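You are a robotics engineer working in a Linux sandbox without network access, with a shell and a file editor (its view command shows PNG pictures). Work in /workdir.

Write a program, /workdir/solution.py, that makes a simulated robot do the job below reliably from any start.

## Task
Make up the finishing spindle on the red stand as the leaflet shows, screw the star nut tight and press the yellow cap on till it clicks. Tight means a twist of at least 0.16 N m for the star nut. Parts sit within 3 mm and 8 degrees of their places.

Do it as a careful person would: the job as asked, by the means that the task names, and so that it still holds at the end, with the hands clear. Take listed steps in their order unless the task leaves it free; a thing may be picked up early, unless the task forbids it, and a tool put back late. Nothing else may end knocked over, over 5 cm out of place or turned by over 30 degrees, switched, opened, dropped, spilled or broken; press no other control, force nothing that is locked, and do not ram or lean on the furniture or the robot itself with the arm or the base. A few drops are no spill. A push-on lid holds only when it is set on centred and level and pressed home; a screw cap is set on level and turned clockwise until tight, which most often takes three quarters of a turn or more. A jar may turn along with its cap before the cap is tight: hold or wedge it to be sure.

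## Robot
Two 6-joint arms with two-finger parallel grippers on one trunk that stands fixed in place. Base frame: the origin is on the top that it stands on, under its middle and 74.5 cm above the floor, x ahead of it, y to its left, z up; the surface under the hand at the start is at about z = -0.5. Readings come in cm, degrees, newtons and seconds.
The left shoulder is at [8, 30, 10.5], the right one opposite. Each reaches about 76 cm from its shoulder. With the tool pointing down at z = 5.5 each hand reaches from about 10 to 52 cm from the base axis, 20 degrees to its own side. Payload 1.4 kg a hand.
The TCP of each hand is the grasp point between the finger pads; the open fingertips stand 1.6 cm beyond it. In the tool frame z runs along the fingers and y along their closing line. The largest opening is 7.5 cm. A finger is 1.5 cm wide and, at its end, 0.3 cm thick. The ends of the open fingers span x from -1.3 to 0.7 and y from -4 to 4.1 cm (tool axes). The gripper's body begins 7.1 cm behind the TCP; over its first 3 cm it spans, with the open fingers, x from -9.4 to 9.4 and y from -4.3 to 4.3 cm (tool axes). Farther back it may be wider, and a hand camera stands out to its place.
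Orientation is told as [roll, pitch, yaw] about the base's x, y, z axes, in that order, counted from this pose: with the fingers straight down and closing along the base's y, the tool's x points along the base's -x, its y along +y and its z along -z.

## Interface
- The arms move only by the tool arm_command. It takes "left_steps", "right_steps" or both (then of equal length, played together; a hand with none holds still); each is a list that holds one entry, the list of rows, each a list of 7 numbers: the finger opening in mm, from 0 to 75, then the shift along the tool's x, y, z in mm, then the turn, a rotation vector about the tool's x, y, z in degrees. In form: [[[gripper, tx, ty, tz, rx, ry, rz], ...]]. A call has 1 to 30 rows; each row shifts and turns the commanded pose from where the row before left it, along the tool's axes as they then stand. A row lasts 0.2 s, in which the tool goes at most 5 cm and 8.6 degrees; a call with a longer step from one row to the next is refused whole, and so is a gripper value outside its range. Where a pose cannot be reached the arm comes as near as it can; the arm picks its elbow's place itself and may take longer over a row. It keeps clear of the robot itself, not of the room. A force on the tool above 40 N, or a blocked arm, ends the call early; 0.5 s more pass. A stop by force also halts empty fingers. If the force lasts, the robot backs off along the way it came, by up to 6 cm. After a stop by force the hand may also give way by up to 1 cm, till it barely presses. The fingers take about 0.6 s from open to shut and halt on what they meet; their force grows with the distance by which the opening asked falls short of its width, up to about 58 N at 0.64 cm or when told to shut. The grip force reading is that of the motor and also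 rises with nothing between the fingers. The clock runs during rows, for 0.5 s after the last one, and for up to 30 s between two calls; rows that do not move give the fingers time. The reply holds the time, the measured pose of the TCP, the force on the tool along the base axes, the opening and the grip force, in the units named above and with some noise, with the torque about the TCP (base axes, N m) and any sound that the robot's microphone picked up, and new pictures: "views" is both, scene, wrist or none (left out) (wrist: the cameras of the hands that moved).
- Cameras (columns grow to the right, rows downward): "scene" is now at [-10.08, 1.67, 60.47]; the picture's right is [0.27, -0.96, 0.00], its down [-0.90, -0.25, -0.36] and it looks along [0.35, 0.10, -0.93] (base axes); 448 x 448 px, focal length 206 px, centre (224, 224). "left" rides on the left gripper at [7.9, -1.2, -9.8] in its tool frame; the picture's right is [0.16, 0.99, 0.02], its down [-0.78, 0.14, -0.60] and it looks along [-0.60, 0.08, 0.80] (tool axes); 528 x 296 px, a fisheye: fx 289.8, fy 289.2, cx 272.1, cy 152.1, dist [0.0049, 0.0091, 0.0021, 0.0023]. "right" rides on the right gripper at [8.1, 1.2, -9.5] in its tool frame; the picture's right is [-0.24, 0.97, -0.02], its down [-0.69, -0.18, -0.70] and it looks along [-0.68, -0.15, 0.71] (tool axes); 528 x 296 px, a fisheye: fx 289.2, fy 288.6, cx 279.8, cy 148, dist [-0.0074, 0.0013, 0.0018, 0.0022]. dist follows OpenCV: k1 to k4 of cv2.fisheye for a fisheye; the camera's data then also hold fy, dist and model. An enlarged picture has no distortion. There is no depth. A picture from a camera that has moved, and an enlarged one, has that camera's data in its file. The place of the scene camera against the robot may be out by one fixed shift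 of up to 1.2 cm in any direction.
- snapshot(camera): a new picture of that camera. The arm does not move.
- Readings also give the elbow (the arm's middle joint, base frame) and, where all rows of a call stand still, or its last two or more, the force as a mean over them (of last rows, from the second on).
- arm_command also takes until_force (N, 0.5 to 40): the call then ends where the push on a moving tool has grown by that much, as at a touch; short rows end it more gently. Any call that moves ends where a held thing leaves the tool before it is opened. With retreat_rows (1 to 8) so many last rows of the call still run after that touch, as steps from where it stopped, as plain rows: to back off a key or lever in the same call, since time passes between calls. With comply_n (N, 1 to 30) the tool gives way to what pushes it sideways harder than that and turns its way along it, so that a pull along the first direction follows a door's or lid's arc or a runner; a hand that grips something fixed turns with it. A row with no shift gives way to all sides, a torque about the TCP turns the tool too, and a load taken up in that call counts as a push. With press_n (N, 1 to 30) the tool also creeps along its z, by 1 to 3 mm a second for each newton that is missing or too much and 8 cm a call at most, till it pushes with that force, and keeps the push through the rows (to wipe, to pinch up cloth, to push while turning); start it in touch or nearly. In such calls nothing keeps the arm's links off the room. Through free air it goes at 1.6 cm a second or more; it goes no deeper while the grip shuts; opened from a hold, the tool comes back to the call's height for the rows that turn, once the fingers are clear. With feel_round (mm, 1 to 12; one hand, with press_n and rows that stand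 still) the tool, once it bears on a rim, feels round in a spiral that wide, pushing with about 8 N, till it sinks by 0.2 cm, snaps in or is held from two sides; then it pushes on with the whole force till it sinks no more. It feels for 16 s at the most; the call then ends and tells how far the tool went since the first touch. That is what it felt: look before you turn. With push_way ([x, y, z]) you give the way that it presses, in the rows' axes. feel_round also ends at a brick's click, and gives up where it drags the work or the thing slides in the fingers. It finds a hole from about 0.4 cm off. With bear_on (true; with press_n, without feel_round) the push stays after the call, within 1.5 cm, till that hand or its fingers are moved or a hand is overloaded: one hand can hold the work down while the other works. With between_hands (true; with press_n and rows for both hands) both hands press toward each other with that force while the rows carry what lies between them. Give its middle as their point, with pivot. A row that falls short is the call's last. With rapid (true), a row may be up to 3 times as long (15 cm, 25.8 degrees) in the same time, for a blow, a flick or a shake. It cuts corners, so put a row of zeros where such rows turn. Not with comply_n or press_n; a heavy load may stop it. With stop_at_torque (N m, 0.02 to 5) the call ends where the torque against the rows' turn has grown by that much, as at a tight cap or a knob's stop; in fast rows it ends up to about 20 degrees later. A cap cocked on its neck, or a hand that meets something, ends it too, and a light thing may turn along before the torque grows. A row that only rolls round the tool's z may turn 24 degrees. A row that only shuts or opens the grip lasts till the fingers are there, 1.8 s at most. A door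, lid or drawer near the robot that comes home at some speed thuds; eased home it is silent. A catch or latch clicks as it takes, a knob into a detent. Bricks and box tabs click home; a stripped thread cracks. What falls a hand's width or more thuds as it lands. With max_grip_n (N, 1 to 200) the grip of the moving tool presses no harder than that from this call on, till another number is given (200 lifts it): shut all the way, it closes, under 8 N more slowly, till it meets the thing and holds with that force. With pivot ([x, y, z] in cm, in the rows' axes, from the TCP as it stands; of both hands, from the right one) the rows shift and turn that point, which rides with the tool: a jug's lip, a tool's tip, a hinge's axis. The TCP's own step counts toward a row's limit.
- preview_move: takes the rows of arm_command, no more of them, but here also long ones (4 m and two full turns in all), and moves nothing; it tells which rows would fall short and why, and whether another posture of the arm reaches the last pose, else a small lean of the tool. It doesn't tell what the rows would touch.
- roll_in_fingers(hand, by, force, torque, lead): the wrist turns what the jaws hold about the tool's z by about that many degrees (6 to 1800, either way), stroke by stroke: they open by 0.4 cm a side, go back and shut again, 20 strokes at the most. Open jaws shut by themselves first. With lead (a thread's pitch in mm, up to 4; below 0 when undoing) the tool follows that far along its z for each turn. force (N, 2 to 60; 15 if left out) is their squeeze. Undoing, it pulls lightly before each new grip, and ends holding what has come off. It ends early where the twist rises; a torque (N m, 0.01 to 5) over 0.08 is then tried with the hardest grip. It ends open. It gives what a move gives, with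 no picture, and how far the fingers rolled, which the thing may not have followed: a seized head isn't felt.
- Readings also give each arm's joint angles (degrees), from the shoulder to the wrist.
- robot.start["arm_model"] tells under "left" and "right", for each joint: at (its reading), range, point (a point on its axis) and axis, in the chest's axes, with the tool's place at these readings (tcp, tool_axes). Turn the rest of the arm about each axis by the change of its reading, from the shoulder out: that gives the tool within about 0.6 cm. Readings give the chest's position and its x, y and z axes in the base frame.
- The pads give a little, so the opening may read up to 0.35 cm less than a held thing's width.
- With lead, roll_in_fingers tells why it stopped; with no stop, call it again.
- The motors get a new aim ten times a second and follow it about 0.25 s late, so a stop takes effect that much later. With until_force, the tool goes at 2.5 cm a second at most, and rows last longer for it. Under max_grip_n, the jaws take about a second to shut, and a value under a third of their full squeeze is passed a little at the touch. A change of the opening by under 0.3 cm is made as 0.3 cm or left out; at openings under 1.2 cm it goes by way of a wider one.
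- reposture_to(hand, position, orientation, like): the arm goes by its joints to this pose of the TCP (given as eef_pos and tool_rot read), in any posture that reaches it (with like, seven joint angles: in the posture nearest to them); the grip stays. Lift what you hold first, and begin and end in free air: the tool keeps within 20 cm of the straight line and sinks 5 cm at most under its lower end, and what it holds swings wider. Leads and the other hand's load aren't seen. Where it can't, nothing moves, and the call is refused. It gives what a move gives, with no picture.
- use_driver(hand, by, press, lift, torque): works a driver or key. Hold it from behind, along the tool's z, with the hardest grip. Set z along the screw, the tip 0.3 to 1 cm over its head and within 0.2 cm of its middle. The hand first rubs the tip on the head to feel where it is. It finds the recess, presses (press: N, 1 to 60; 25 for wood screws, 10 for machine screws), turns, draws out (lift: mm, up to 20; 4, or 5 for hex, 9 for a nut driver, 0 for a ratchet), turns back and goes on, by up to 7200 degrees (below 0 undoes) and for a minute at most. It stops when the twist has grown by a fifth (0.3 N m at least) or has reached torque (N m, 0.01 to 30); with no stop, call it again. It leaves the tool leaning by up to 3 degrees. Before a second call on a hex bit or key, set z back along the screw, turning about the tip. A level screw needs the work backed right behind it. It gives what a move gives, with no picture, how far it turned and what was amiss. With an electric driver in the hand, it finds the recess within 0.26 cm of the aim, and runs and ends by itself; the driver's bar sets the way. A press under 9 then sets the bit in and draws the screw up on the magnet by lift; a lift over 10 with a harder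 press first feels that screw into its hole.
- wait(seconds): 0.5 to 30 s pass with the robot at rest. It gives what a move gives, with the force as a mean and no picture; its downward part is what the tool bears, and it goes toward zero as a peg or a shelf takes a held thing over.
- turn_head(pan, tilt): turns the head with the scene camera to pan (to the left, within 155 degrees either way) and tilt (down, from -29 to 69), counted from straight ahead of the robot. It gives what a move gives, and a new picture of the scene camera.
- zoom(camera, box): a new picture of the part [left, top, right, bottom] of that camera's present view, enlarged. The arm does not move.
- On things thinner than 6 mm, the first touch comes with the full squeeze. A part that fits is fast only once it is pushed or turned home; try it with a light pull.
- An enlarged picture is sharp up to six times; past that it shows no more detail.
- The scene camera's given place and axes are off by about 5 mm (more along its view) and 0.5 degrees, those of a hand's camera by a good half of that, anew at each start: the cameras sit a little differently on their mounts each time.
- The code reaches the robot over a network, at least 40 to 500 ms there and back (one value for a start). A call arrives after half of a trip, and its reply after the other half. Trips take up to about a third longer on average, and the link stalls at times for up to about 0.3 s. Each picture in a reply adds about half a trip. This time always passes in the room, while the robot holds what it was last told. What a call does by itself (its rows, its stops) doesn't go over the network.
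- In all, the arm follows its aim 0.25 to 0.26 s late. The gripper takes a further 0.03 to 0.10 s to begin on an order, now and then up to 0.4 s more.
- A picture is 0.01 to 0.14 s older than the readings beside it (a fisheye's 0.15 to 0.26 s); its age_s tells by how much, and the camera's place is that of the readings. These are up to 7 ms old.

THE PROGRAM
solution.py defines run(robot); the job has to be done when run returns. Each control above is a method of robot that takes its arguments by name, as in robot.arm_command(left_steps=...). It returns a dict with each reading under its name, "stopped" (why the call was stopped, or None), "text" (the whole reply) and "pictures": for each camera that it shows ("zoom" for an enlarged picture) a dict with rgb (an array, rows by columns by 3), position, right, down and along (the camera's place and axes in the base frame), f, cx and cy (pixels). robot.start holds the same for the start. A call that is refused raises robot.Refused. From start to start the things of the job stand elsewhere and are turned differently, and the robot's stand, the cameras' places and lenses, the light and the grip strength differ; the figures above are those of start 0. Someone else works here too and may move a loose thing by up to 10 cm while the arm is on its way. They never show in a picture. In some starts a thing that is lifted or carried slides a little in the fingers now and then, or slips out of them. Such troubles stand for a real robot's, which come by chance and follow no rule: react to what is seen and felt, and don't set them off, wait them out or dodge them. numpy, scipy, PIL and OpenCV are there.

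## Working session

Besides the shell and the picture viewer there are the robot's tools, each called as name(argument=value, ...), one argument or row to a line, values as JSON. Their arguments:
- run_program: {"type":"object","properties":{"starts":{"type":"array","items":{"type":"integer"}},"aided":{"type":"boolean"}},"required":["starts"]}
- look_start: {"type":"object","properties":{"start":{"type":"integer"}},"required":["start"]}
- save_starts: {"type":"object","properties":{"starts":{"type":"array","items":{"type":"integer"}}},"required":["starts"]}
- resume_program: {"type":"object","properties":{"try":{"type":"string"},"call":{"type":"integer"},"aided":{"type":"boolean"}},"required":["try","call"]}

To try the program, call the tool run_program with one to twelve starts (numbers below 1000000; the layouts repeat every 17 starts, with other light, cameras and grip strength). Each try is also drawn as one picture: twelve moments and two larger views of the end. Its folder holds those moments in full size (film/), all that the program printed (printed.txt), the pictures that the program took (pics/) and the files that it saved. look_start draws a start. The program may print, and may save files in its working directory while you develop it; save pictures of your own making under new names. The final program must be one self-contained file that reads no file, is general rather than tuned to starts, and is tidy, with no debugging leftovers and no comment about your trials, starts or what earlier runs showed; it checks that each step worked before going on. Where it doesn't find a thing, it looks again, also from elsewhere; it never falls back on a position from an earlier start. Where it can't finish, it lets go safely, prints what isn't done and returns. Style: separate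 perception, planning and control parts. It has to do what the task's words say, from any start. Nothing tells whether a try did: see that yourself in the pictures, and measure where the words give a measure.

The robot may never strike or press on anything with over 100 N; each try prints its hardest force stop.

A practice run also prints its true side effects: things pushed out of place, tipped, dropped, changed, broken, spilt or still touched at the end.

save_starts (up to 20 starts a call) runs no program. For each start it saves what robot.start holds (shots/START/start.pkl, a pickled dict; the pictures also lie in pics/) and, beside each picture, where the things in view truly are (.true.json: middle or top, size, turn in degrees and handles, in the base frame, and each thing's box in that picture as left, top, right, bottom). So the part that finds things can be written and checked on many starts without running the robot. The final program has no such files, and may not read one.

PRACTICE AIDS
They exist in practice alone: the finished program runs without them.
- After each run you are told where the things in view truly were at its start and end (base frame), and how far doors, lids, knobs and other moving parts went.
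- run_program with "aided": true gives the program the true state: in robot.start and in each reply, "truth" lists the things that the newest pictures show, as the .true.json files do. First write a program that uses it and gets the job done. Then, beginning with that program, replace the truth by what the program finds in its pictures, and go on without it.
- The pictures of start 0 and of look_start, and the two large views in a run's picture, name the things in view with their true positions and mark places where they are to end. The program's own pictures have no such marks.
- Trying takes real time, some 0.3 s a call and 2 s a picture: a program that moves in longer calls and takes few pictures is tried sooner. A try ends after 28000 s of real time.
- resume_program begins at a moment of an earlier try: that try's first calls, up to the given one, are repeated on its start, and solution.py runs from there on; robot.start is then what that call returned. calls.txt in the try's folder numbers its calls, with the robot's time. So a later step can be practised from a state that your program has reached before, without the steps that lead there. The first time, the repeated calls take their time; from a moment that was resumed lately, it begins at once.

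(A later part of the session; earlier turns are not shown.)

```bash
cd /workdir && cat dev/f_survey.py
```

```text
# ======================================================================================
# Perception: the bench from the head camera
# ======================================================================================

TABLE_HEIGHT = -0.5
ON_THE_TABLE = [1, 1, 0.05, 0.2, 0.2, 6, 0.005]


def colour_at(view, points):
    return np.median(Edges.sample(view.rgb, np.clip(view.project(points), 0, view.size - 1)), 0) + 4.0


def colour_gap(a, b):
    """How unlike two colours are; a difference in hue counts more than one in brightness."""
    ratio = np.log(np.add(a, 0.7) / np.add(b, 0.7))
    return np.hypot(ratio.mean(-1), 4 * ratio.std(-1))


def red_patches(view):
    """Places on the table, within the arms' reach, of red patches about as large as the stand's plate."""
    tone = cv2.blur(view.rgb.astype(np.float32), (3, 3)) + 5
    tone /= np.median(tone, (0, 1))
    labels, count = ndimage.label(tone[..., 0] > 1.6 * tone[..., 1:].max(2))
    patches = []
    for label in np.flatnonzero(np.bincount(labels.ravel())[1:] > 60) + 1:
        points = view.on_level(np.argwhere(labels == label)[:, ::-1], TABLE_HEIGHT + 1)
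        (x, y), sides, _ = cv2.minAreaRect(points[:, :2].astype(np.float32))
        if np.hypot(x, y) < 65 and 5 < min(sides) and max(sides) < 24:
            patches.append((np.abs(np.array(sides) - 12.5).sum(), x, y))
    return [np.array([x, y, TABLE_HEIGHT]) for _, x, y in sorted(patches)]


def sight_stand(view, place):
    guesses = [Sighting(STAND, Pose(place, turn(2, yaw)), scale) for yaw in range(0, 90, 6) for scale in (0.92, 0.98, 1.04)]
    freedom, edges = [1, 1, 0.15, 0.3, 0.3, 5, 0.04], [Edges(view)]
    found = search(view, guesses, 3, freedom, level=True)
    return best_of([refine(found.nudged([0, 0, 0, 0, 0, yaw, 0]), edges, freedom) for yaw in (0, 90)])


def leaflet_guesses(view, stand):
    """Bright boards with a dark title that lean back behind the stand and face it, best first."""
    around, away, skew, width = (a.ravel() for a in np.meshgrid(
        np.arange(-135, 136, 3), np.arange(14, 36, 1.5), np.arange(-45, 46, 5), np.arange(36, 49, 3)))
    origins = stand + away[:, None] * heading(around)
    axes = turn(2, around + skew - 90) @ turn(0, LEAFLET_SLOPE)
    grey = np.log(view.rgb.min(2).astype(np.float32) + 10)
    paper = cv2.GaussianBlur(cv2.morphologyEx(grey, cv2.MORPH_CLOSE, np.ones((5, 5))), (0, 0), 1)
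    ink = paper - cv2.GaussianBlur(grey, (0, 0), 1.5)

    def read(image, shares):
        pixels = view.project(origins[:, None] + width[:, None, None] * (on_leaflet(shares) @ axes.swapaxes(1, 2)))
        return np.where(view.shows(pixels), Edges.sample(image, pixels), np.nan)

    steps = np.linspace(0.08, 0.92, 6)
    border = np.array([place for share in steps for place in [(share, 0), (share, 1), (0, share), (1, share)]])
    inward = 0.022 * ((border == 0) * 1.0 - (border == 1))
    signs = np.hstack([read(paper, border + inward) - read(paper, border - inward),
                       read(ink, np.array([(0.65 * share, 0.05) for share in steps])) - 0.15])
    scores = np.nansum(np.clip(signs, -0.1, 0.25), 1)
    guesses = []
    for _ in range(24):
        i = scores.argmax()
        guesses.append(Sighting(LEAFLET, Pose(origins[i], axes[i]), width[i]))
        scores[np.linalg.norm(origins - origins[i], axis=1) < 2] = -np.inf
    return guesses


def page_corners(leaflet):
    return leaflet.pose(on_leaflet(np.array([[0, 0], [1, 0], [1, 1], [0, 1]])) * leaflet.scale)


def sight_leaflet(view, guesses):
    freedom = [2, 2, 0.1, 0.7, 0.7, 5, 0.05]
    coarse, fine = [Edges(view.halved())], [Edges(view)]
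    return best_of([refine(refine(guess, coarse, freedom, (8, 6, 4, 3, 2)), fine, freedom) for guess in guesses])


def panel_colour(view, leaflet, step, boxes):
    """The colour, relative to the paper's, within boxes that are given as shares of a step's panel."""
    row, column = divmod(step - 1, 4)
    corner, size = [PANEL_COLUMNS[column], PANEL_ROWS[row]], [np.diff(PANEL_COLUMNS)[0], np.diff(PANEL_ROWS)[0]]

    def colour(areas):
        shares = np.array([(across, down) for left, top, right, bottom in areas
                           for across in np.linspace(left, right, 12) for down in np.linspace(top, bottom, 12)])
        return colour_at(view, leaflet.pose(on_leaflet(corner + shares * size) * leaflet.scale))

    return colour(boxes) / colour([(0.08, 0.45, 0.25, 0.7), (0.75, 0.45, 0.92, 0.7)])


def read_leaflet(view, leaflet):
    """The parts in the order shown. A spacer is told by its icon, a wheel by its face in the panel that follows."""

    def matched(printed, steps, boxes):
        seen = [panel_colour(view, leaflet, step, boxes) for step in steps]
        return min(itertools.permutations(printed), key=lambda kinds: sum(
            colour_gap(colour, printed[kind]) ** 2 for kind, colour in zip(kinds, seen)))

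    wheels = matched({DRUM: (0.87, 0.88, 0.9), BRISTLE: (0.33, 0.33, 0.33), MOP: (0.9, 0.88, 0.82)},
                     (4, 6, 8), [(0.24, 0.88, 0.31, 0.96), (0.69, 0.88, 0.76, 0.96)])
    spacers = matched({SHORT_SPACER: (0.6, 0.44, 0.23), LONG_SPACER: (0.17, 0.24, 0.46)},
                      (4, 6), [(0.87, 0.07, 0.95, 0.14)])
    return [FLANGE, wheels[0], spacers[0], wheels[1], spacers[1], wheels[2], FLANGE, NUT, CAP]


def likeness(view, kind, sighting, grey):
    """How well a sighting fits a kind of part: by its edges, and by the colour of its face against the mat's grey."""
    face = sighting.pose(lifted(polygon(kind.face[0], 24), kind.face[1]) * sighting.scale)
    gap = min(colour_gap(colour_at(view, face) / grey, np.power(kind.colour, contrast)) for contrast in (1, 1.5))
    return sighting.support - 0.6 * max(gap - 0.3, 0)


def grid(middle, count, step=10.0):
    steps = (np.arange(count) - (count - 1) / 2) * step
    return middle + np.array([(x, y, 0) for x in steps for y in steps])


def colour_spots(view, kind, table, grey):
    """The few places on the table where the picture comes nearest to a kind's colour."""
    gaps = colour_gap((cv2.blur(view.rgb.astype(float), (7, 7)) + 4) / grey, kind.colour)
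    lowest = gaps == ndimage.minimum_filter(gaps, 25)
    pixels = np.argwhere(lowest)[gaps[lowest].argsort()[:8], ::-1]
    return view.on_level(pixels, table + kind.face[1]) - kind.face[1] * UP


def spot_parts(view, kinds, cells, scale, grey):
    """Whatever looks like one of these kinds of part, around a grid of places on the table: (likeness, part)."""
    coarse, fine, spotted = Edges(view.halved()), Edges(view), []
    for kind in kinds + [kind for kind in TOPPLED if kind.upright in kinds]:
        edges = coarse if kind in WHEELS else fine
        places, reach = (colour_spots(view, kind, cells[0, 2], grey), 2.5) if kind in TOPPLED else (cells, 6)
        rough = [best_of([edges.slid(guess, reach, level=True) for guess in kind.guesses(place, scale)]) for place in places]
        for found in sorted(rough, key=lambda found: -found.support)[:6]:
            found = refine(found, [fine], ON_THE_TABLE, (3, 2, 1.5))
            if view.shows(view.project(found.pose.p), kind.radius * view.pixels_per_cm(found.pose.p) / 2):
                spotted.append((likeness(view, kind, found, grey), Part(kind, found.pose, None, askew=kind in TOPPLED)))
    return spotted


def sight_loose(view, kind, place, scale, grey):
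    """A part near a place on the table, standing, propped on something or lying on its side: (likeness, part)."""
    standing = search(view, kind.guesses(place, scale), 2, ON_THE_TABLE, level=True)
    standing = sight_bore(view, standing) if kind in WHEELS else standing
    leans = range(-24, 25, 8)
    propped = search(view, variations(standing, view, (-1, -3), leans, leans), 2, [1, 1, 1, 8, 8, 6, 0.003])
    ways = [(likeness(view, kind, standing, grey), Part(kind, standing.pose.upright()))]
    rise = max(propped.pose.p[2] - place[2], kind.radius * np.sin(np.radians(propped.pose.lean)))
    if propped.support > standing.support + 0.06 and rise > 0.35:
        pose = Pose(view.on_level(view.project(propped.pose.p), place[2] + rise), propped.pose.R)
        ways.append((likeness(view, kind, propped, grey), Part(kind, pose, askew=True)))
    for toppled in TOPPLED:
        if toppled.upright is kind:
            lying = search(view, toppled.guesses(place, scale), 2, ON_THE_TABLE, level=True)
            ways.append((likeness(view, toppled, lying, grey), Part(toppled, lying.pose, askew=True)))
    return max(ways, key=itemgetter(0))


def clutter(edges, place, radius, grey):
    """Near zero where a round patch of the table shows the bare mat."""
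    points = place + np.vstack([lifted(polygon(r, int(12 * r)), 0) for r in np.arange(0.5, radius, 0.3)])
    pixels = edges.view.project(points)
    busy = np.linalg.norm(edges.sample(edges.grain, pixels), axis=1) > 0.6
    return 10 * np.mean(busy | ~edges.view.shows(pixels)) + colour_gap(colour_at(edges.view, points) / grey, np.ones(3))


def sight_on_spindle(view, kind, world, grey):
    """The likeliest sighting of a part on the spindle: anywhere above the stack, or hanging askew on the shaft's shoulder."""
    edges, leans = Edges(view), range(-30, 31, 10)
    heights = np.arange(-0.3, world.tip[2] - world.seat[2] + 0.5, 0.15)
    guesses = [guess for height in heights for guess in kind.guesses(world.seat + height * UP, world.scale)]
    if kind in (FLANGE, SHORT_SPACER, LONG_SPACER):
        hanging, = kind.guesses(world.stand.p + SHOULDER * world.scale * UP, world.scale)
        guesses += variations(hanging, view, nods=leans, leans=leans)
    rough = max((edges.slid(guess, 0.5) for guess in guesses), key=lambda found: likeness(view, kind, found, grey))
    return refine(rough, [edges], [0.3, 0.3, 0.3, 3, 3, 6, 0])


def distinct(spotted):
    """Of spotted parts that would overlap, the likeliest. Wheels come first, since a hub looks like a flange."""
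    kept = []
    for score, part in sorted(spotted, key=lambda entry: -entry[0] - (entry[1].kind in WHEELS and entry[0] > 0.4)):
        if not any(part.overlaps(other) for _, other in kept):
            kept.append((score, part))
    return kept
```

```bash
cd /workdir && cat dev/i_job.py
```

```text
# ======================================================================================
# The job
# ======================================================================================


class Fitter:
    """What one arm can do on the bench."""

    PARKED = (10, -40, 105, 42, 0, 0)
    TIGHT = 0.3
    NUT_GRIP = 15

    def __init__(self, arm, other, world):
        self.arm, self.other, self.world = arm, other, world

    def planner(self, target=None):
        return Planner(self.world, self.arm.hand, self.other.joints, target)

    def way_to(self, pose):
        arm = self.arm
        return self.planner().route(arm.joints, arm.kin.joints(pose.p, pose.R), arm.balls(), 1.5 + min(arm.bumps, 3))

    def can_visit(self, poses, leeway=0.0):
        """Whether the robot's own checks let the hand travel to the first of a few poses, and all round the others."""
        way = self.way_to(poses[0])
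        if not way:
            return False
        legs = [np.linspace(a, b, 16 // len(way) + 1)[1:] for a, b in itertools.pairwise([self.arm.joints] + way)]
        shifts = lifted(polygon(leeway, 4, bearing(poses[-1].p - self.arm.kin.base)), 0)
        rounds = [pose.shifted(shift) for i, shift in enumerate(shifts) for pose in poses[1:][::(-1) ** i]]
        return self.arm.can_follow(np.vstack(legs + [self.arm.kin.along(poses[:1] + rounds)]))

    def can_take(self, part, grasp, azimuth, leeway):
        self.arm.opening = grasp.opening
        return self.can_visit([grasp.on(part.pose, azimuth).shifted(height * UP) for height in (5, 3, 0)], leeway)

    def plan_mounting(self):
        planner, grasp = self.planner(), self.arm.grasp
        options = sorted((mounting.cost + risk, leeway, mounting) for mounting in planner.mountings(grasp)
                         for leeway, risk in LEEWAYS if mounting.cost < np.inf)
        for _, leeway, mounting in options[:30]:
            if self.can_visit(planner.shaft_poses(grasp, mounting), leeway):
                return mounting
        raise Trouble(f"the {grasp.kind.name} cannot be put on as it is held")

    def travel(self, pose):
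        for _ in range(2):
            in_step = self.arm.rest()
            way = self.way_to(pose)
            if not way:
                raise Trouble(f"the {self.arm.hand} arm has no free way")
            self.arm.swing(way)
            if in_step:
                return

    def park(self, swing=0):
        """Draw the arm up and back, where it hides little of the bench; swing turns it outwards."""
        q = np.array(self.PARKED, float)
        q[0] = (q[0] + swing) * self.arm.kin.side
        for _ in range(4):
            if np.abs(self.arm.joints - q).max() < 8:
                return
            with suppress(Trouble):
                self.travel(self.arm.kin.pose(q))
        raise Trouble(f"the {self.arm.hand} arm cannot be drawn back")

    def go_and_face(self, poses, points):
        poses = self.planner().viewpoints(poses, self.arm.lens, points, self.arm.balls(), self.arm.grasp)
        if not poses:
            raise Trouble(f"the {self.arm.hand} hand has no place to look from")
        self.travel(next((pose for pose in poses[:12] if self.can_visit([pose])), poses[0]))

    def spindle_points(self):
        return self.world.tip + np.vstack([lifted(polygon(1.5, 6), z) for z in (0.5, -2, -4.5)])

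    def see_spindle(self, doubt):
        """Where the spindle's tip is for this hand as it now stands. In much doubt, its shoulder has to show as well."""
        arm, world = self.arm, self.world
        guess = Sighting(spindle_shape(world.stack), Pose(world.tip, world.stand.R), world.scale)
        spins = range(0, 60, 6 if NUT in world.stack else 30 if doubt > 1 else 60)
        view = arm.look(world.tip - 2.5 * UP, 7.5 + 2 * doubt)
        found = sight_close(view, guess, doubt, spins)
        if found.support < 0.35 or doubt > 1 and not view.shows(view.project([found.point(0), found.point(-4.5)])).all():
            raise Trouble("the hand's camera does not make out the spindle")
        return arm.learn(found, world.tip, Calibration.ON_SHAFT if len(world.stack) < 6 else Calibration.ON_STACK).pose

    def study_spindle(self):
        """Sight the spindle from several sides, which shows how far the arm's joints are out; returns whether it did."""
        world, seen, doubt = self.world, False, 3.0
        radial = bearing(world.tip - self.arm.kin.base)
        for swerve, tilt, back, aside in [(0, 36, 5, 0), (25, 44, 1, 0), (0, 34, 1, 6), (0, 34, 1, -6), (-25, 44, 1, 0)]:
            try:
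                self.go_and_face([Pose(world.tip + turn(2, azimuth) @ [-back - more, aside, 2.4 + doubt],
                                       hand_axes(azimuth, tilt + lean))
                                  for azimuth in (radial + swerve, radial + swerve / 2)
                                  for more in (0, 4) for lean in (0, -6, 8, -14, -22)], self.spindle_points())
                self.see_spindle(doubt)
                seen, doubt = True, 1.2
            except Trouble:
                doubt = 3.0
        self.park()
        return seen

    def look_down_on(self, place):
        poses = [Pose(place, hand_axes(azimuth, tilt)) @ Pose(np.array([distance / 2 - 3, 0, -distance]))
                 for distance, tilt in [(22, 15), (17, 5), (13, -5)] for azimuth in self.planner().azimuths(place, 20)]
        self.arm.opening = OPEN
        self.go_and_face(poses, place + lifted(polygon(6, 8), 0))
        return self.arm.look(place, 32)

    def see_part(self, part, pose, doubt):
        """How a loose part, expected at about this pose, lies for this hand as it now stands."""
        arm, kind = self.arm, part.kind
        view = arm.look(pose.p + kind.height / 2 * UP, 2 * (kind.radius + doubt) + 0.5)
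        spins = (-10, 0, 10) if kind in (NUT, *TOPPLED) and doubt > 1 else (0,)
        found = sight_close(view, Sighting(kind.shape, pose, self.world.scale), doubt, spins)
        if found.support < 0.4:
            self.world.forget(part)
            raise Trouble(f"the {kind.name} is not where it was seen")
        found = sight_bore(view, found) if kind in WHEELS else found
        return found.pose if part.askew else arm.learn(found, part.pose.p, Calibration.ON_TABLE).pose.upright()

    def check_hold(self):
        if not self.arm.holding:
            raise Trouble(f"the {self.arm.grasp.kind.name} is not in the fingers")

    def see_held(self):
        """Renew the grasp by where the part now sits in the fingers."""
        arm, kind = self.arm, self.arm.grasp.kind
        self.check_hold()
        guess = arm.grasp.part(arm.pose)
        view = arm.look(guess.point(kind.height / 2), 2 * kind.radius + 2.5)
        found = sight_held(view, replace(guess, scale=self.world.scale), arm.pose.R[:, 1])
        if found.support < 0.25:
            raise Trouble(f"the {kind.name} does not sit in the fingers as it should")
        arm.grasp = Grasp.seen(kind, found, arm.pose)
        return arm.grasp

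    def pick(self, part, grasp, azimuth):
        arm, kind = self.arm, part.kind
        part.approaches.append((arm.hand, azimuth))
        arm.grip(grasp.opening)
        self.go_and_face([grasp.at(part.pose.p + height * UP - back * heading(azimuth), azimuth, pivot)
                          for pivot in (0, -8, -16, 10, 20) for height, back in [(6.5, 0), (6.5, 2.5), (6.5, 5), (5, 0)]],
                         part.pose.p + lifted(polygon(kind.grip_radius + 2, 8), kind.height - 0.8))
        pose = part.pose
        for doubt, height in ((3.0, 2.0), (0.8, 0.8)):
            pose = self.see_part(part, pose, doubt)
            if kind.period:
                azimuth += wrap(pose.yaw - azimuth, kind.period)
                part.pose, part.turn_known = Pose(part.pose.p, pose.R), True
                if self.planner(part).table_costs(grasp, part.pose, [azimuth])[0] == np.inf:
                    raise Trouble(f"the {kind.name} cannot be taken from this side")
            arm.move(grasp.on(pose, azimuth).shifted(height * UP))
        arm.settle(0.15)
        arm.move(grasp.on(pose, azimuth), 0.5, free=False)
        self.take(grasp.righted() if kind in TOPPLED else grasp, kind.force)
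        self.world.forget(part)
        arm.move(grasp.on(pose, azimuth).shifted(3 * UP), 1.0)
        self.check_hold()
        if kind not in TOPPLED:
            self.see_held()

    def take(self, grasp, force):
        if abs(self.arm.grip(0, force) - grasp.width) > 0.65:
            self.arm.grip(grasp.opening)
            raise Trouble(f"the fingers did not close on the {grasp.kind.name}")
        self.arm.grasp = grasp

    def let_go(self):
        grasp = self.arm.grasp
        if not any(self.arm.grip(grasp.opening) > grasp.width + 0.5 for _ in range(3)):
            raise Trouble(f"the {self.arm.hand} fingers do not open")
        self.arm.grasp = None

    def set_down(self, place):
        arm, grasp = self.arm, self.arm.grasp
        _, azimuth = self.planner().setting_down(grasp, place)
        self.travel(grasp.at(place + 5 * UP, azimuth))
        arm.move(grasp.at(place, azimuth), 0.7, free=False)
        self.let_go()
        self.world.loose.append(Part(grasp.kind, Pose(place, turn(2, azimuth + grasp.twist))))
        arm.move(grasp.at(place + 5 * UP, azimuth))

    def come_clear(self):
        """After a mishap, rise off the table or the spindle. Fingers that have lost their part open first."""
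        arm, world = self.arm, self.world
        if arm.grasp and not arm.holding:
            self.let_go()
        at_spindle = np.linalg.norm((arm.pose.p - world.tip)[:2]) < 3
        rise = (world.tip[2] + 3 if at_spindle else world.table + 6) + 3 * arm.holding - arm.pose.p[2]
        if rise > 1:
            arm.rest()
            arm.move(arm.aim.shifted(rise * UP))

    def put_down_here(self):
        """Lower the held part until it meets something, and let go."""
        arm = self.arm
        with suppress(Trouble):
            arm.rest()
            arm.move(arm.aim.shifted((self.world.table - arm.grasp.part(arm.pose).pose.p[2]) * UP), 0.5, until_force=8)
        with suppress(Trouble):
            self.let_go()
            arm.move(arm.aim.shifted(5 * UP))

    def hover(self):
        """Bring the held part upright over the spindle's tip; returns the tip and how to go on."""
        arm, world, mounting = self.arm, self.world, self.plan_mounting()
        grasp, azimuth = arm.grasp, mounting.azimuth
        if grasp.kind in WHEELS:
            poses = [grasp.at(world.tip + 2.5 * UP + turn(2, azimuth) @ [-back, aside, 0], azimuth, pivot)
                     for back in (1, 4) for pivot in (0, -7) for aside in (7, -7, 8.5, -8.5, 10, -10, 12, -12)]
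        else:
            poses = [grasp.at(world.tip + HOVER * UP, azimuth)]
        self.go_and_face(poses, self.spindle_points())
        tip = self.see_spindle(1.0).p
        arm.move(grasp.at(tip + HOVER * UP, azimuth))
        if grasp.kind not in WHEELS:
            tip = self.see_spindle(0.5).p
        grasp = self.see_held()
        if grasp.kind in WHEELS:
            azimuth += wrap(world.stand.yaw - grasp.twist - azimuth, 60)
        arm.move(grasp.at(tip + UP, azimuth), 0.5)
        arm.settle(0.08 if grasp.kind in (NUT, CAP) else 0.15)
        return tip, mounting._replace(azimuth=azimuth)

    def lower(self, tip, azimuth, depth, pivot=0.0):
        """Lower the held part until its underside is at depth from the tip; returns by how much it fell short."""
        target = self.arm.grasp.at(tip + depth * UP, azimuth, pivot)
        with suppress(Trouble):
            self.arm.move(target, 0.7, free=False)
        self.check_hold()
        return self.arm.pose.p[2] - target.p[2]

    def thread(self):
        """Slip the held part over the spindle's tip; returns the tip and how to go on.

        A narrow bore may land on the tip's rim. It is then lifted and set down again, a little elsewhere each time.
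        """
        arm, kind = self.arm, self.arm.grasp.kind
        depth, entered = (-1.5, -0.65) if kind is CAP else (-1.8, -0.8)
        for spread in (0.03, 0.05, 0.08):
            tip, mounting = self.hover()
            grasp, azimuth, drift = arm.grasp, mounting.azimuth, np.zeros(3)
            for touch in range(10 if kind in (NUT, CAP) else 2):
                spot = tip + spread * touch ** 0.5 * heading(137.5 * touch) - drift
                if depth + self.lower(spot, azimuth, depth) < entered:
                    if abs(self.see_held().tilt - grasp.tilt) < 12:
                        arm.grasp = grasp
                        return tip, mounting
                    break
                drift += (arm.miss * [1, 1, 0] - drift) / (touch + 1.5)
                arm.move(grasp.at(spot + 0.6 * UP, azimuth), 0.7)
            arm.move(grasp.at(tip + 3 * UP, azimuth))
            self.see_held()
        raise Trouble(f"the {kind.name} does not go over the spindle's tip")

    def slide_down(self, tip, mounting):
        """Take a threaded part down the shaft to its seat, let go and come off the spindle."""
        arm, world, (_, azimuth, pivot, gap) = self.arm, self.world, mounting
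        grasp, end = arm.grasp, world.seat[2] + gap - world.tip[2]
        entered = max(THREADED, end)
        try:
            for swerve in (0, 3, -3, 6, -6, 10, -10, 16, -16, 30, -30):
                if self.lower(tip, azimuth + swerve, entered) < 1.5:
                    azimuth += swerve
                    break
            for depth in np.linspace(entered, end, int((entered - end) / 4) + 2) if end < entered else ():
                if self.lower(tip, azimuth, depth, pivot) > 4.5:
                    break
        finally:
            self.let_go()
            for depth, lean in [(entered, pivot), (HOVER, pivot / 2)]:
                arm.move(grasp.at(tip + depth * UP, azimuth, lean))

    @contextmanager
    def around(self, grasp, pose, azimuth):
        """Sight a part that is on the spindle and yield its pose; afterwards let go and come off the spindle."""
        arm, world, kind = self.arm, self.world, grasp.kind
        arm.grip(grasp.opening)
        over = grasp.at(world.tip + HOVER * UP, azimuth)
        self.travel(over)
        try:
            if pose.p[2] < world.tip[2] + THREADED:
                arm.settle(0.3)
                arm.move(grasp.at(pose.p + 4 * UP, azimuth))
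            view = arm.look(pose.p + kind.height / 2 * UP, 2 * kind.radius + 3)
            found = sight_close(view, Sighting(kind.shape, pose, world.scale), 1.2, range(0, 60, 6 if kind is NUT else 60))
            if found.support < 0.35:
                raise Trouble(f"the hand's camera does not make out the {kind.name} on the spindle")
            yield found.pose
        finally:
            arm.rest()
            arm.grasp = None
            arm.grip(grasp.opening)
            arm.move(arm.aim.shifted(UP))
            arm.move(over)

    def twist(self, grasp, place, start):
        """Grip the nut and turn it a little, slowly; returns the largest twist (N m) that it took."""
        arm = self.arm
        arm.move(grasp.at(place + 0.5 * UP, start + 5))
        arm.move(grasp.at(place, start + 5))
        arm.settle(0.2)
        arm.move(grasp.at(place, start))
        idle, moments = arm.reading("moment")[2], []
        self.take(grasp, self.NUT_GRIP)
        for angle in range(2, 11, 2):
            arm.move(grasp.at(place, start - angle), free=False)
            moments.append(arm.reading("moment")[2])
        return max(moments) - idle

    def tighten(self, grasp, pose, azimuth):
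        """Run the nut down in strokes of a sixth of a turn until it stops, then measure the twist that it takes."""
        arm, place, end = self.arm, pose.p, azimuth - 30
        for _ in range(5):
            with self.around(grasp, Pose(place), azimuth) as nut:
                place = np.append(nut.p[:2], self.world.seat[2] + 0.45)
                if self.twist(grasp, place, azimuth + 3 + wrap(nut.yaw - azimuth - 3, 60)) > self.TIGHT:
                    return
                with suppress(Trouble):
                    for _ in range(50):
                        arm.move(grasp.at(place, end), 2.6, free=False, stop_at_torque=self.TIGHT)
                        self.let_go()
                        arm.move(grasp.at(place, end + 60), 2.6)
                        self.take(grasp, self.NUT_GRIP)
        raise Trouble("the star nut does not come tight")

    def press_home(self, grasp, pose, azimuth):
        """Press the cap down, harder and harder, until it clicks."""
        arm = self.arm
        with self.around(grasp, pose.upright(), azimuth) as cap:
            arm.move(grasp.at(cap.p + 0.3 * UP, azimuth), 0.7)
            arm.settle(0.12)
            self.take(grasp, 40)
            arm.move(grasp.at(cap.p - 0.5 * UP, azimuth), 0.7, free=False)
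            for force in range(4, 35, 3):
                arm.press(cap.p, force)
                if arm.link.heard_click():
                    return
        raise Trouble("the cap did not click")

    def reseat(self, grasp, pose, azimuth):
        """Take hold of a part that hangs on the spindle, set it level and work it down."""
        arm = self.arm
        with self.around(grasp, pose, azimuth) as part:
            arm.move(grasp.on(part, azimuth), 0.7)
            arm.settle(0.15)
            self.take(grasp, grasp.kind.force)
            arm.move(grasp.at(part.p + 0.7 * UP, azimuth), 0.7, free=False)
            self.slide_down(np.append(part.p[:2], self.world.tip[2]), min(self.planner().lowerings(grasp, azimuth)))
```

```bash
cd /workdir && cat dev/j_job.py
```

```text
class Surveyor:
    """Finds things with the scene camera, and keeps the world up to date."""

    TILES = {0: [(47, 0), (7, 0), (47, 42), (47, -42), (12, 44), (12, -44)], 25: [(28, 62)], -25: [(28, -62)],
             90: [(-3, 0), (5, 46)], -90: [(-3, 0), (5, -46)]}
    SURE = 0.52

    def __init__(self, head):
        self.head, self.fitters, self.grey = head, [], None
        stand = self.find_stand()
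        self.world = World(stand.pose.upright(), stand.scale)
        self.calibration = Calibration(self.world, head.whole.pose.p)
        self.find_leaflet()

    def find_stand(self):
        for pan in (0, 45, -45):
            for place in red_patches(self.head.face(pan))[:3]:
                found = sight_stand(self.head.look([place + 9 * UP], 14, pan), place)
                if found.support > 0.45:
                    return found
        raise Trouble("the red stand is not to be seen")

    def find_leaflet(self):
        """Locate the leaflet; returns a view of the whole page."""
        for pan in (0, 45, -45):
            guesses = leaflet_guesses(self.head.face(pan), self.world.stand.p)
            found = sight_leaflet(self.head.look(page_corners(guesses[0]), 4, pan), guesses)
            if found.support > 0.4:
                view = self.head.look(page_corners(found), 1, pan)
                self.world.leaflet = sight_leaflet(view, [found])
                return view
        raise Trouble("the leaflet is not to be seen")

    def take_stock(self):
        """With the arms out of the view, sight the stand and the leaflet again; returns the parts in their order."""
        self.clear_view()
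        world, stand = self.world, self.find_stand()
        world.stand, world.scale = stand.pose.upright(), stand.scale
        self.calibration.begin(self.head.whole.pose.p)
        self.head.calibration = self.calibration
        self.grey = colour_at(self.head.whole, world.stand.p + lifted(polygon(12, 60), 0))
        return read_leaflet(self.find_leaflet(), world.leaflet)

    def clear_view(self, swing=0):
        for fitter in self.fitters:
            fitter.park(swing)

    def missing(self, kinds):
        return [kind for kind in dict.fromkeys(kinds) if len(self.world.parts(kind)) < kinds.count(kind)]

    def close_up(self, part):
        """Renew how a part lies by an enlarged picture; returns its likeness."""
        world, (swing, pan) = self.world, part.lookout
        self.clear_view(swing)
        view = self.head.look([part.pose.p + UP], part.kind.radius + 3, pan)
        score, seen = sight_loose(view, part.role, np.append(part.pose.p[:2], world.table), world.scale, self.grey)
        if score > self.SURE and not (part.turn_known and np.linalg.norm(seen.pose.p - part.pose.p) < 0.7):
            part.kind, part.pose, part.askew, part.turn_known = seen.kind, seen.pose, seen.askew, False
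        return score

    def adopt(self, spotted, kinds, confirm):
        """Add spotted parts of the missing kinds to the world."""
        world = self.world
        for score, part in distinct(spotted):
            taken = any(part.overlaps(other) for other in world.loose) or np.linalg.norm(part.pose.p - world.stand.p) < 4
            if part.role in self.missing(kinds) and score > 0.33 and not taken and confirm(score, part):
                world.loose.append(part)

    def scan(self, kinds, tiles, swing=0, pan=0):
        world, spotted = self.world, []
        for x, y in tiles if self.missing(kinds) else ():
            self.clear_view(swing)
            cells = grid(np.array([x, y, world.table]), 5)
            view = self.head.look([cells.mean(0)], 28, pan)
            spotted += [(score, replace(part, lookout=(swing, pan)))
                        for score, part in spot_parts(view, self.missing(kinds), cells, world.scale, self.grey)
                        if not world.hides(part.pose.p, view.pose.p)]
        self.adopt(spotted, kinds, lambda score, part: self.close_up(part) > self.SURE)

    def scan_by_hand(self, kinds, place):
        for fitter in sorted(self.fitters, key=lambda fitter: np.linalg.norm(place - fitter.arm.kin.base)):
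            if self.missing(kinds):
                with suppress(Trouble):
                    view = fitter.look_down_on(place)
                    grey = colour_at(view, grid(place, 15, 2))
                    spotted = spot_parts(view, self.missing(kinds), grid(place, 5, 6), self.world.scale, grey)
                    self.adopt(spotted, kinds, lambda score, part: score > self.SURE)
                fitter.park()

    def search(self, kinds):
        """Look over the bench for those of these parts whose places are not known, past the arms on either side."""
        for swing, (pan, tiles) in itertools.product((0, -50, 35), self.TILES.items()):
            with suppress(Trouble):
                self.scan(kinds, tiles, swing, pan)

    def locate(self, kind):
        """The loose parts of a kind, seen afresh. One that is gone is looked for from more and more sides."""
        world = self.world
        self.clear_view()
        eye = self.head.face(0).pose.p
        for part in world.parts(kind):
            hidden = any(world.hides(point, eye) for point in part.pose.p + lifted(polygon(kind.radius, 6), 0))
            if part.lookout and not hidden and self.close_up(part) < self.SURE:
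                world.forget(part)
        if world.last_place is not None:
            self.scan([kind], [world.last_place[:2]])
            self.scan_by_hand([kind], world.last_place)
        self.search([kind])
        for place in [world.stand.p + 15 * heading(bearing(world.stand.p - eye)), (14, 46), (14, -46)]:
            self.scan_by_hand([kind], np.append(place[:2], world.table))
        self.clear_view()
        if self.missing([kind]):
            raise Trouble(f"the {kind.name} is nowhere to be seen")
        return world.parts(kind)

    def pose_on_spindle(self, kind):
        """How the next part sits on the spindle, or None if it is not on it. What a flange rests on looks rather like it."""
        world = self.world
        self.clear_view()
        view = self.head.look([world.seat, world.tip], kind.radius + 1.5)
        found = sight_on_spindle(view, kind, world, self.grey)
        if likeness(view, kind, found, self.grey) > (0.48 if kind is FLANGE else 0.28):
            return Pose(np.append(world.seat[:2], found.pose.p[2]), found.pose.R)
        return None


class Job:
    ATTEMPTS = 6
    RELAY = 12

    def __init__(self, robot):
        link = Link(robot)
        self.surveyor = Surveyor(Head(link))
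        self.world = world = self.surveyor.world
        arms = [Arm(link, hand, self.surveyor.calibration) for hand in HANDS]
        self.fitters = self.surveyor.fitters = [Fitter(arm, other, world) for arm, other in (arms, arms[::-1])
                                                if not world.behind_leaflet(arm.pose.p, world.tip)]
        self.order = self.surveyor.take_stock()

    def best_pick(self, parts, to_mount):
        """The best way to take one of these parts: (cost, fitter, part, grasp, azimuth)."""
        options = [(cost + risk, leeway, fitter, part, grasp, azimuth) for part in parts for fitter in self.fitters
                   for cost, grasp, azimuth in fitter.planner(part).picks(part, to_mount)
                   for leeway, risk in LEEWAYS]
        for cost, leeway, fitter, *pick in sorted(options, key=itemgetter(0))[:80]:
            if fitter.can_take(*pick, leeway):
                return cost, fitter, *pick
        return np.inf, None, None, None, None

    def planners(self, stack):
        """For each arm, a planner for the bench with nothing on it but this stack."""
        return [Planner(replace(self.world, loose=[], stack=stack), fitter.arm.hand) for fitter in self.fitters]

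    def below(self, kind):
        """The stack that the next part of this kind goes on."""
        return self.order[:self.order.index(kind, len(self.world.stack))]

    def put_aside(self, fitter):
        """Set the held part down on the bare mat, where it will be easy to take when its turn comes."""
        world, grasp, kind = self.world, fitter.arm.grasp, fitter.arm.grasp.kind
        later = [Planner(replace(world, stack=self.below(kind)), taker.arm.hand) for taker in self.fitters]
        takers = [(planner, *planner.best_grasp(kind)) for planner in later]
        places = grid(np.array([36, fitter.arm.kin.base[1] / 2, world.table]), 14, 4)
        edges = Edges(self.surveyor.head.look(places, 6))
        options = [(100 + fitter.planner().setting_down(grasp, world.last_place)[0], world.last_place)]
        for place in places:
            cost = 10 * clutter(edges, place, kind.radius + 1.5, self.surveyor.grey)
            if cost < 12 and world.vacant(place, kind.radius + 2.5):
                cost += min(mounting + planner.setting_down(usual, place)[0] for planner, mounting, usual in takers)
                options.append((cost + fitter.planner().setting_down(grasp, place)[0], place))
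        cost, place = min(options, key=itemgetter(0))
        if cost == np.inf:
            raise Trouble(f"there is no free place for the {kind.name}")
        fitter.set_down(place)

    def relay(self, parts, cost):
        """Move one of these parts if that saves much of the cost of mounting it; returns whether it did."""
        kind = parts[0].role
        saving = cost - min(planner.best_grasp(kind)[0] for planner in self.planners(self.below(kind))) - self.RELAY
        moving, fitter, *pick = self.best_pick(parts if saving > 0 else [], False)
        if moving < saving:
            fitter.pick(*pick)
            self.put_aside(fitter)
        return moving < saving

    def make_room(self, kind, stack):
        """Move a part that would be hard to take once this stack overhangs it."""
        for attempt in range(3):
            with self.recovering():
                for part in self.surveyor.locate(kind) if attempt else self.world.parts(kind):
                    self.surveyor.clear_view()
                    self.relay([part], min([np.inf] + [pick[0] for later in self.planners(stack) for pick in later.picks(part)]))
                return

    def fetch(self, kind):
        """Get a part into the hand that can mount it, by way of a better place on the table if need be."""
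        parts = self.surveyor.locate(kind)
        cost, fitter, *pick = self.best_pick(parts, True)
        if self.relay(parts, cost):
            cost, fitter, *pick = self.best_pick(self.surveyor.locate(kind), True)
        if not fitter:
            raise Trouble(f"the {kind.name} is out of reach")
        fitter.pick(*pick)
        return fitter

    @contextmanager
    def recovering(self):
        """Should a step fail, get the hands clear and empty, so that it can be tried again."""
        try:
            yield
        except Trouble as trouble:
            print(f"Setback: {trouble}.")
            for fitter in 2 * self.fitters:
                with suppress(Trouble):
                    fitter.come_clear()
                with suppress(Trouble):
                    if fitter.arm.holding:
                        self.put_aside(fitter)
            for fitter in self.fitters:
                if fitter.arm.holding:
                    fitter.put_down_here()

    def finish(self, kind, pose):
        """Bring home a part that is on the spindle."""
        (cost, grasp, azimuth), fitter = min(((fitter.planner().regrip(kind, pose.p), fitter) for fitter in self.fitters),
                                             key=lambda option: option[0][0])
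        if cost == np.inf:
            raise Trouble(f"no hand gets at the {kind.name} on the spindle")
        {NUT: fitter.tighten, CAP: fitter.press_home}.get(kind, fitter.reseat)(grasp, pose, azimuth)

    def fit(self, kind):
        """Put the next part on the spindle, and see that it sits on its seat and is fast."""
        pose, fast = None, kind not in (NUT, CAP)
        for _ in range(self.ATTEMPTS):
            with self.recovering():
                if pose:
                    self.finish(kind, pose)
                    fast = True
                else:
                    fitter = self.fetch(kind)
                    fitter.slide_down(*fitter.thread())
            pose = self.surveyor.pose_on_spindle(kind)
            if fast and pose and pose.p[2] - self.world.seat[2] < 1.2 and pose.lean < 8:
                self.world.stack.append(kind)
                return
        raise Trouble(f"the {kind.name} could not be put on")

    def work(self):
        try:
            self.surveyor.search(self.order)
            self.fitters = [fitter for fitter in self.fitters if fitter.study_spindle() or fitter.study_spindle()]
            if not self.fitters:
                raise Trouble("no hand gets at the spindle")
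            for step, kind in enumerate(self.order[2:], 2):
                self.make_room(kind, self.order[:step])
            for kind in self.order:
                self.fit(kind)
        except Trouble as trouble:
            left = ", ".join(kind.name for kind in self.order[len(self.world.stack):])
            raise Trouble(f"{trouble}; still to be fitted: {left}") from trouble


def run(robot):
    try:
        Job(robot).work()
    except Trouble as trouble:
        print(f"The spindle is not made up: {trouble}.")
    else:
        print("The spindle is made up: the star nut is tight and the cap has clicked.")
```

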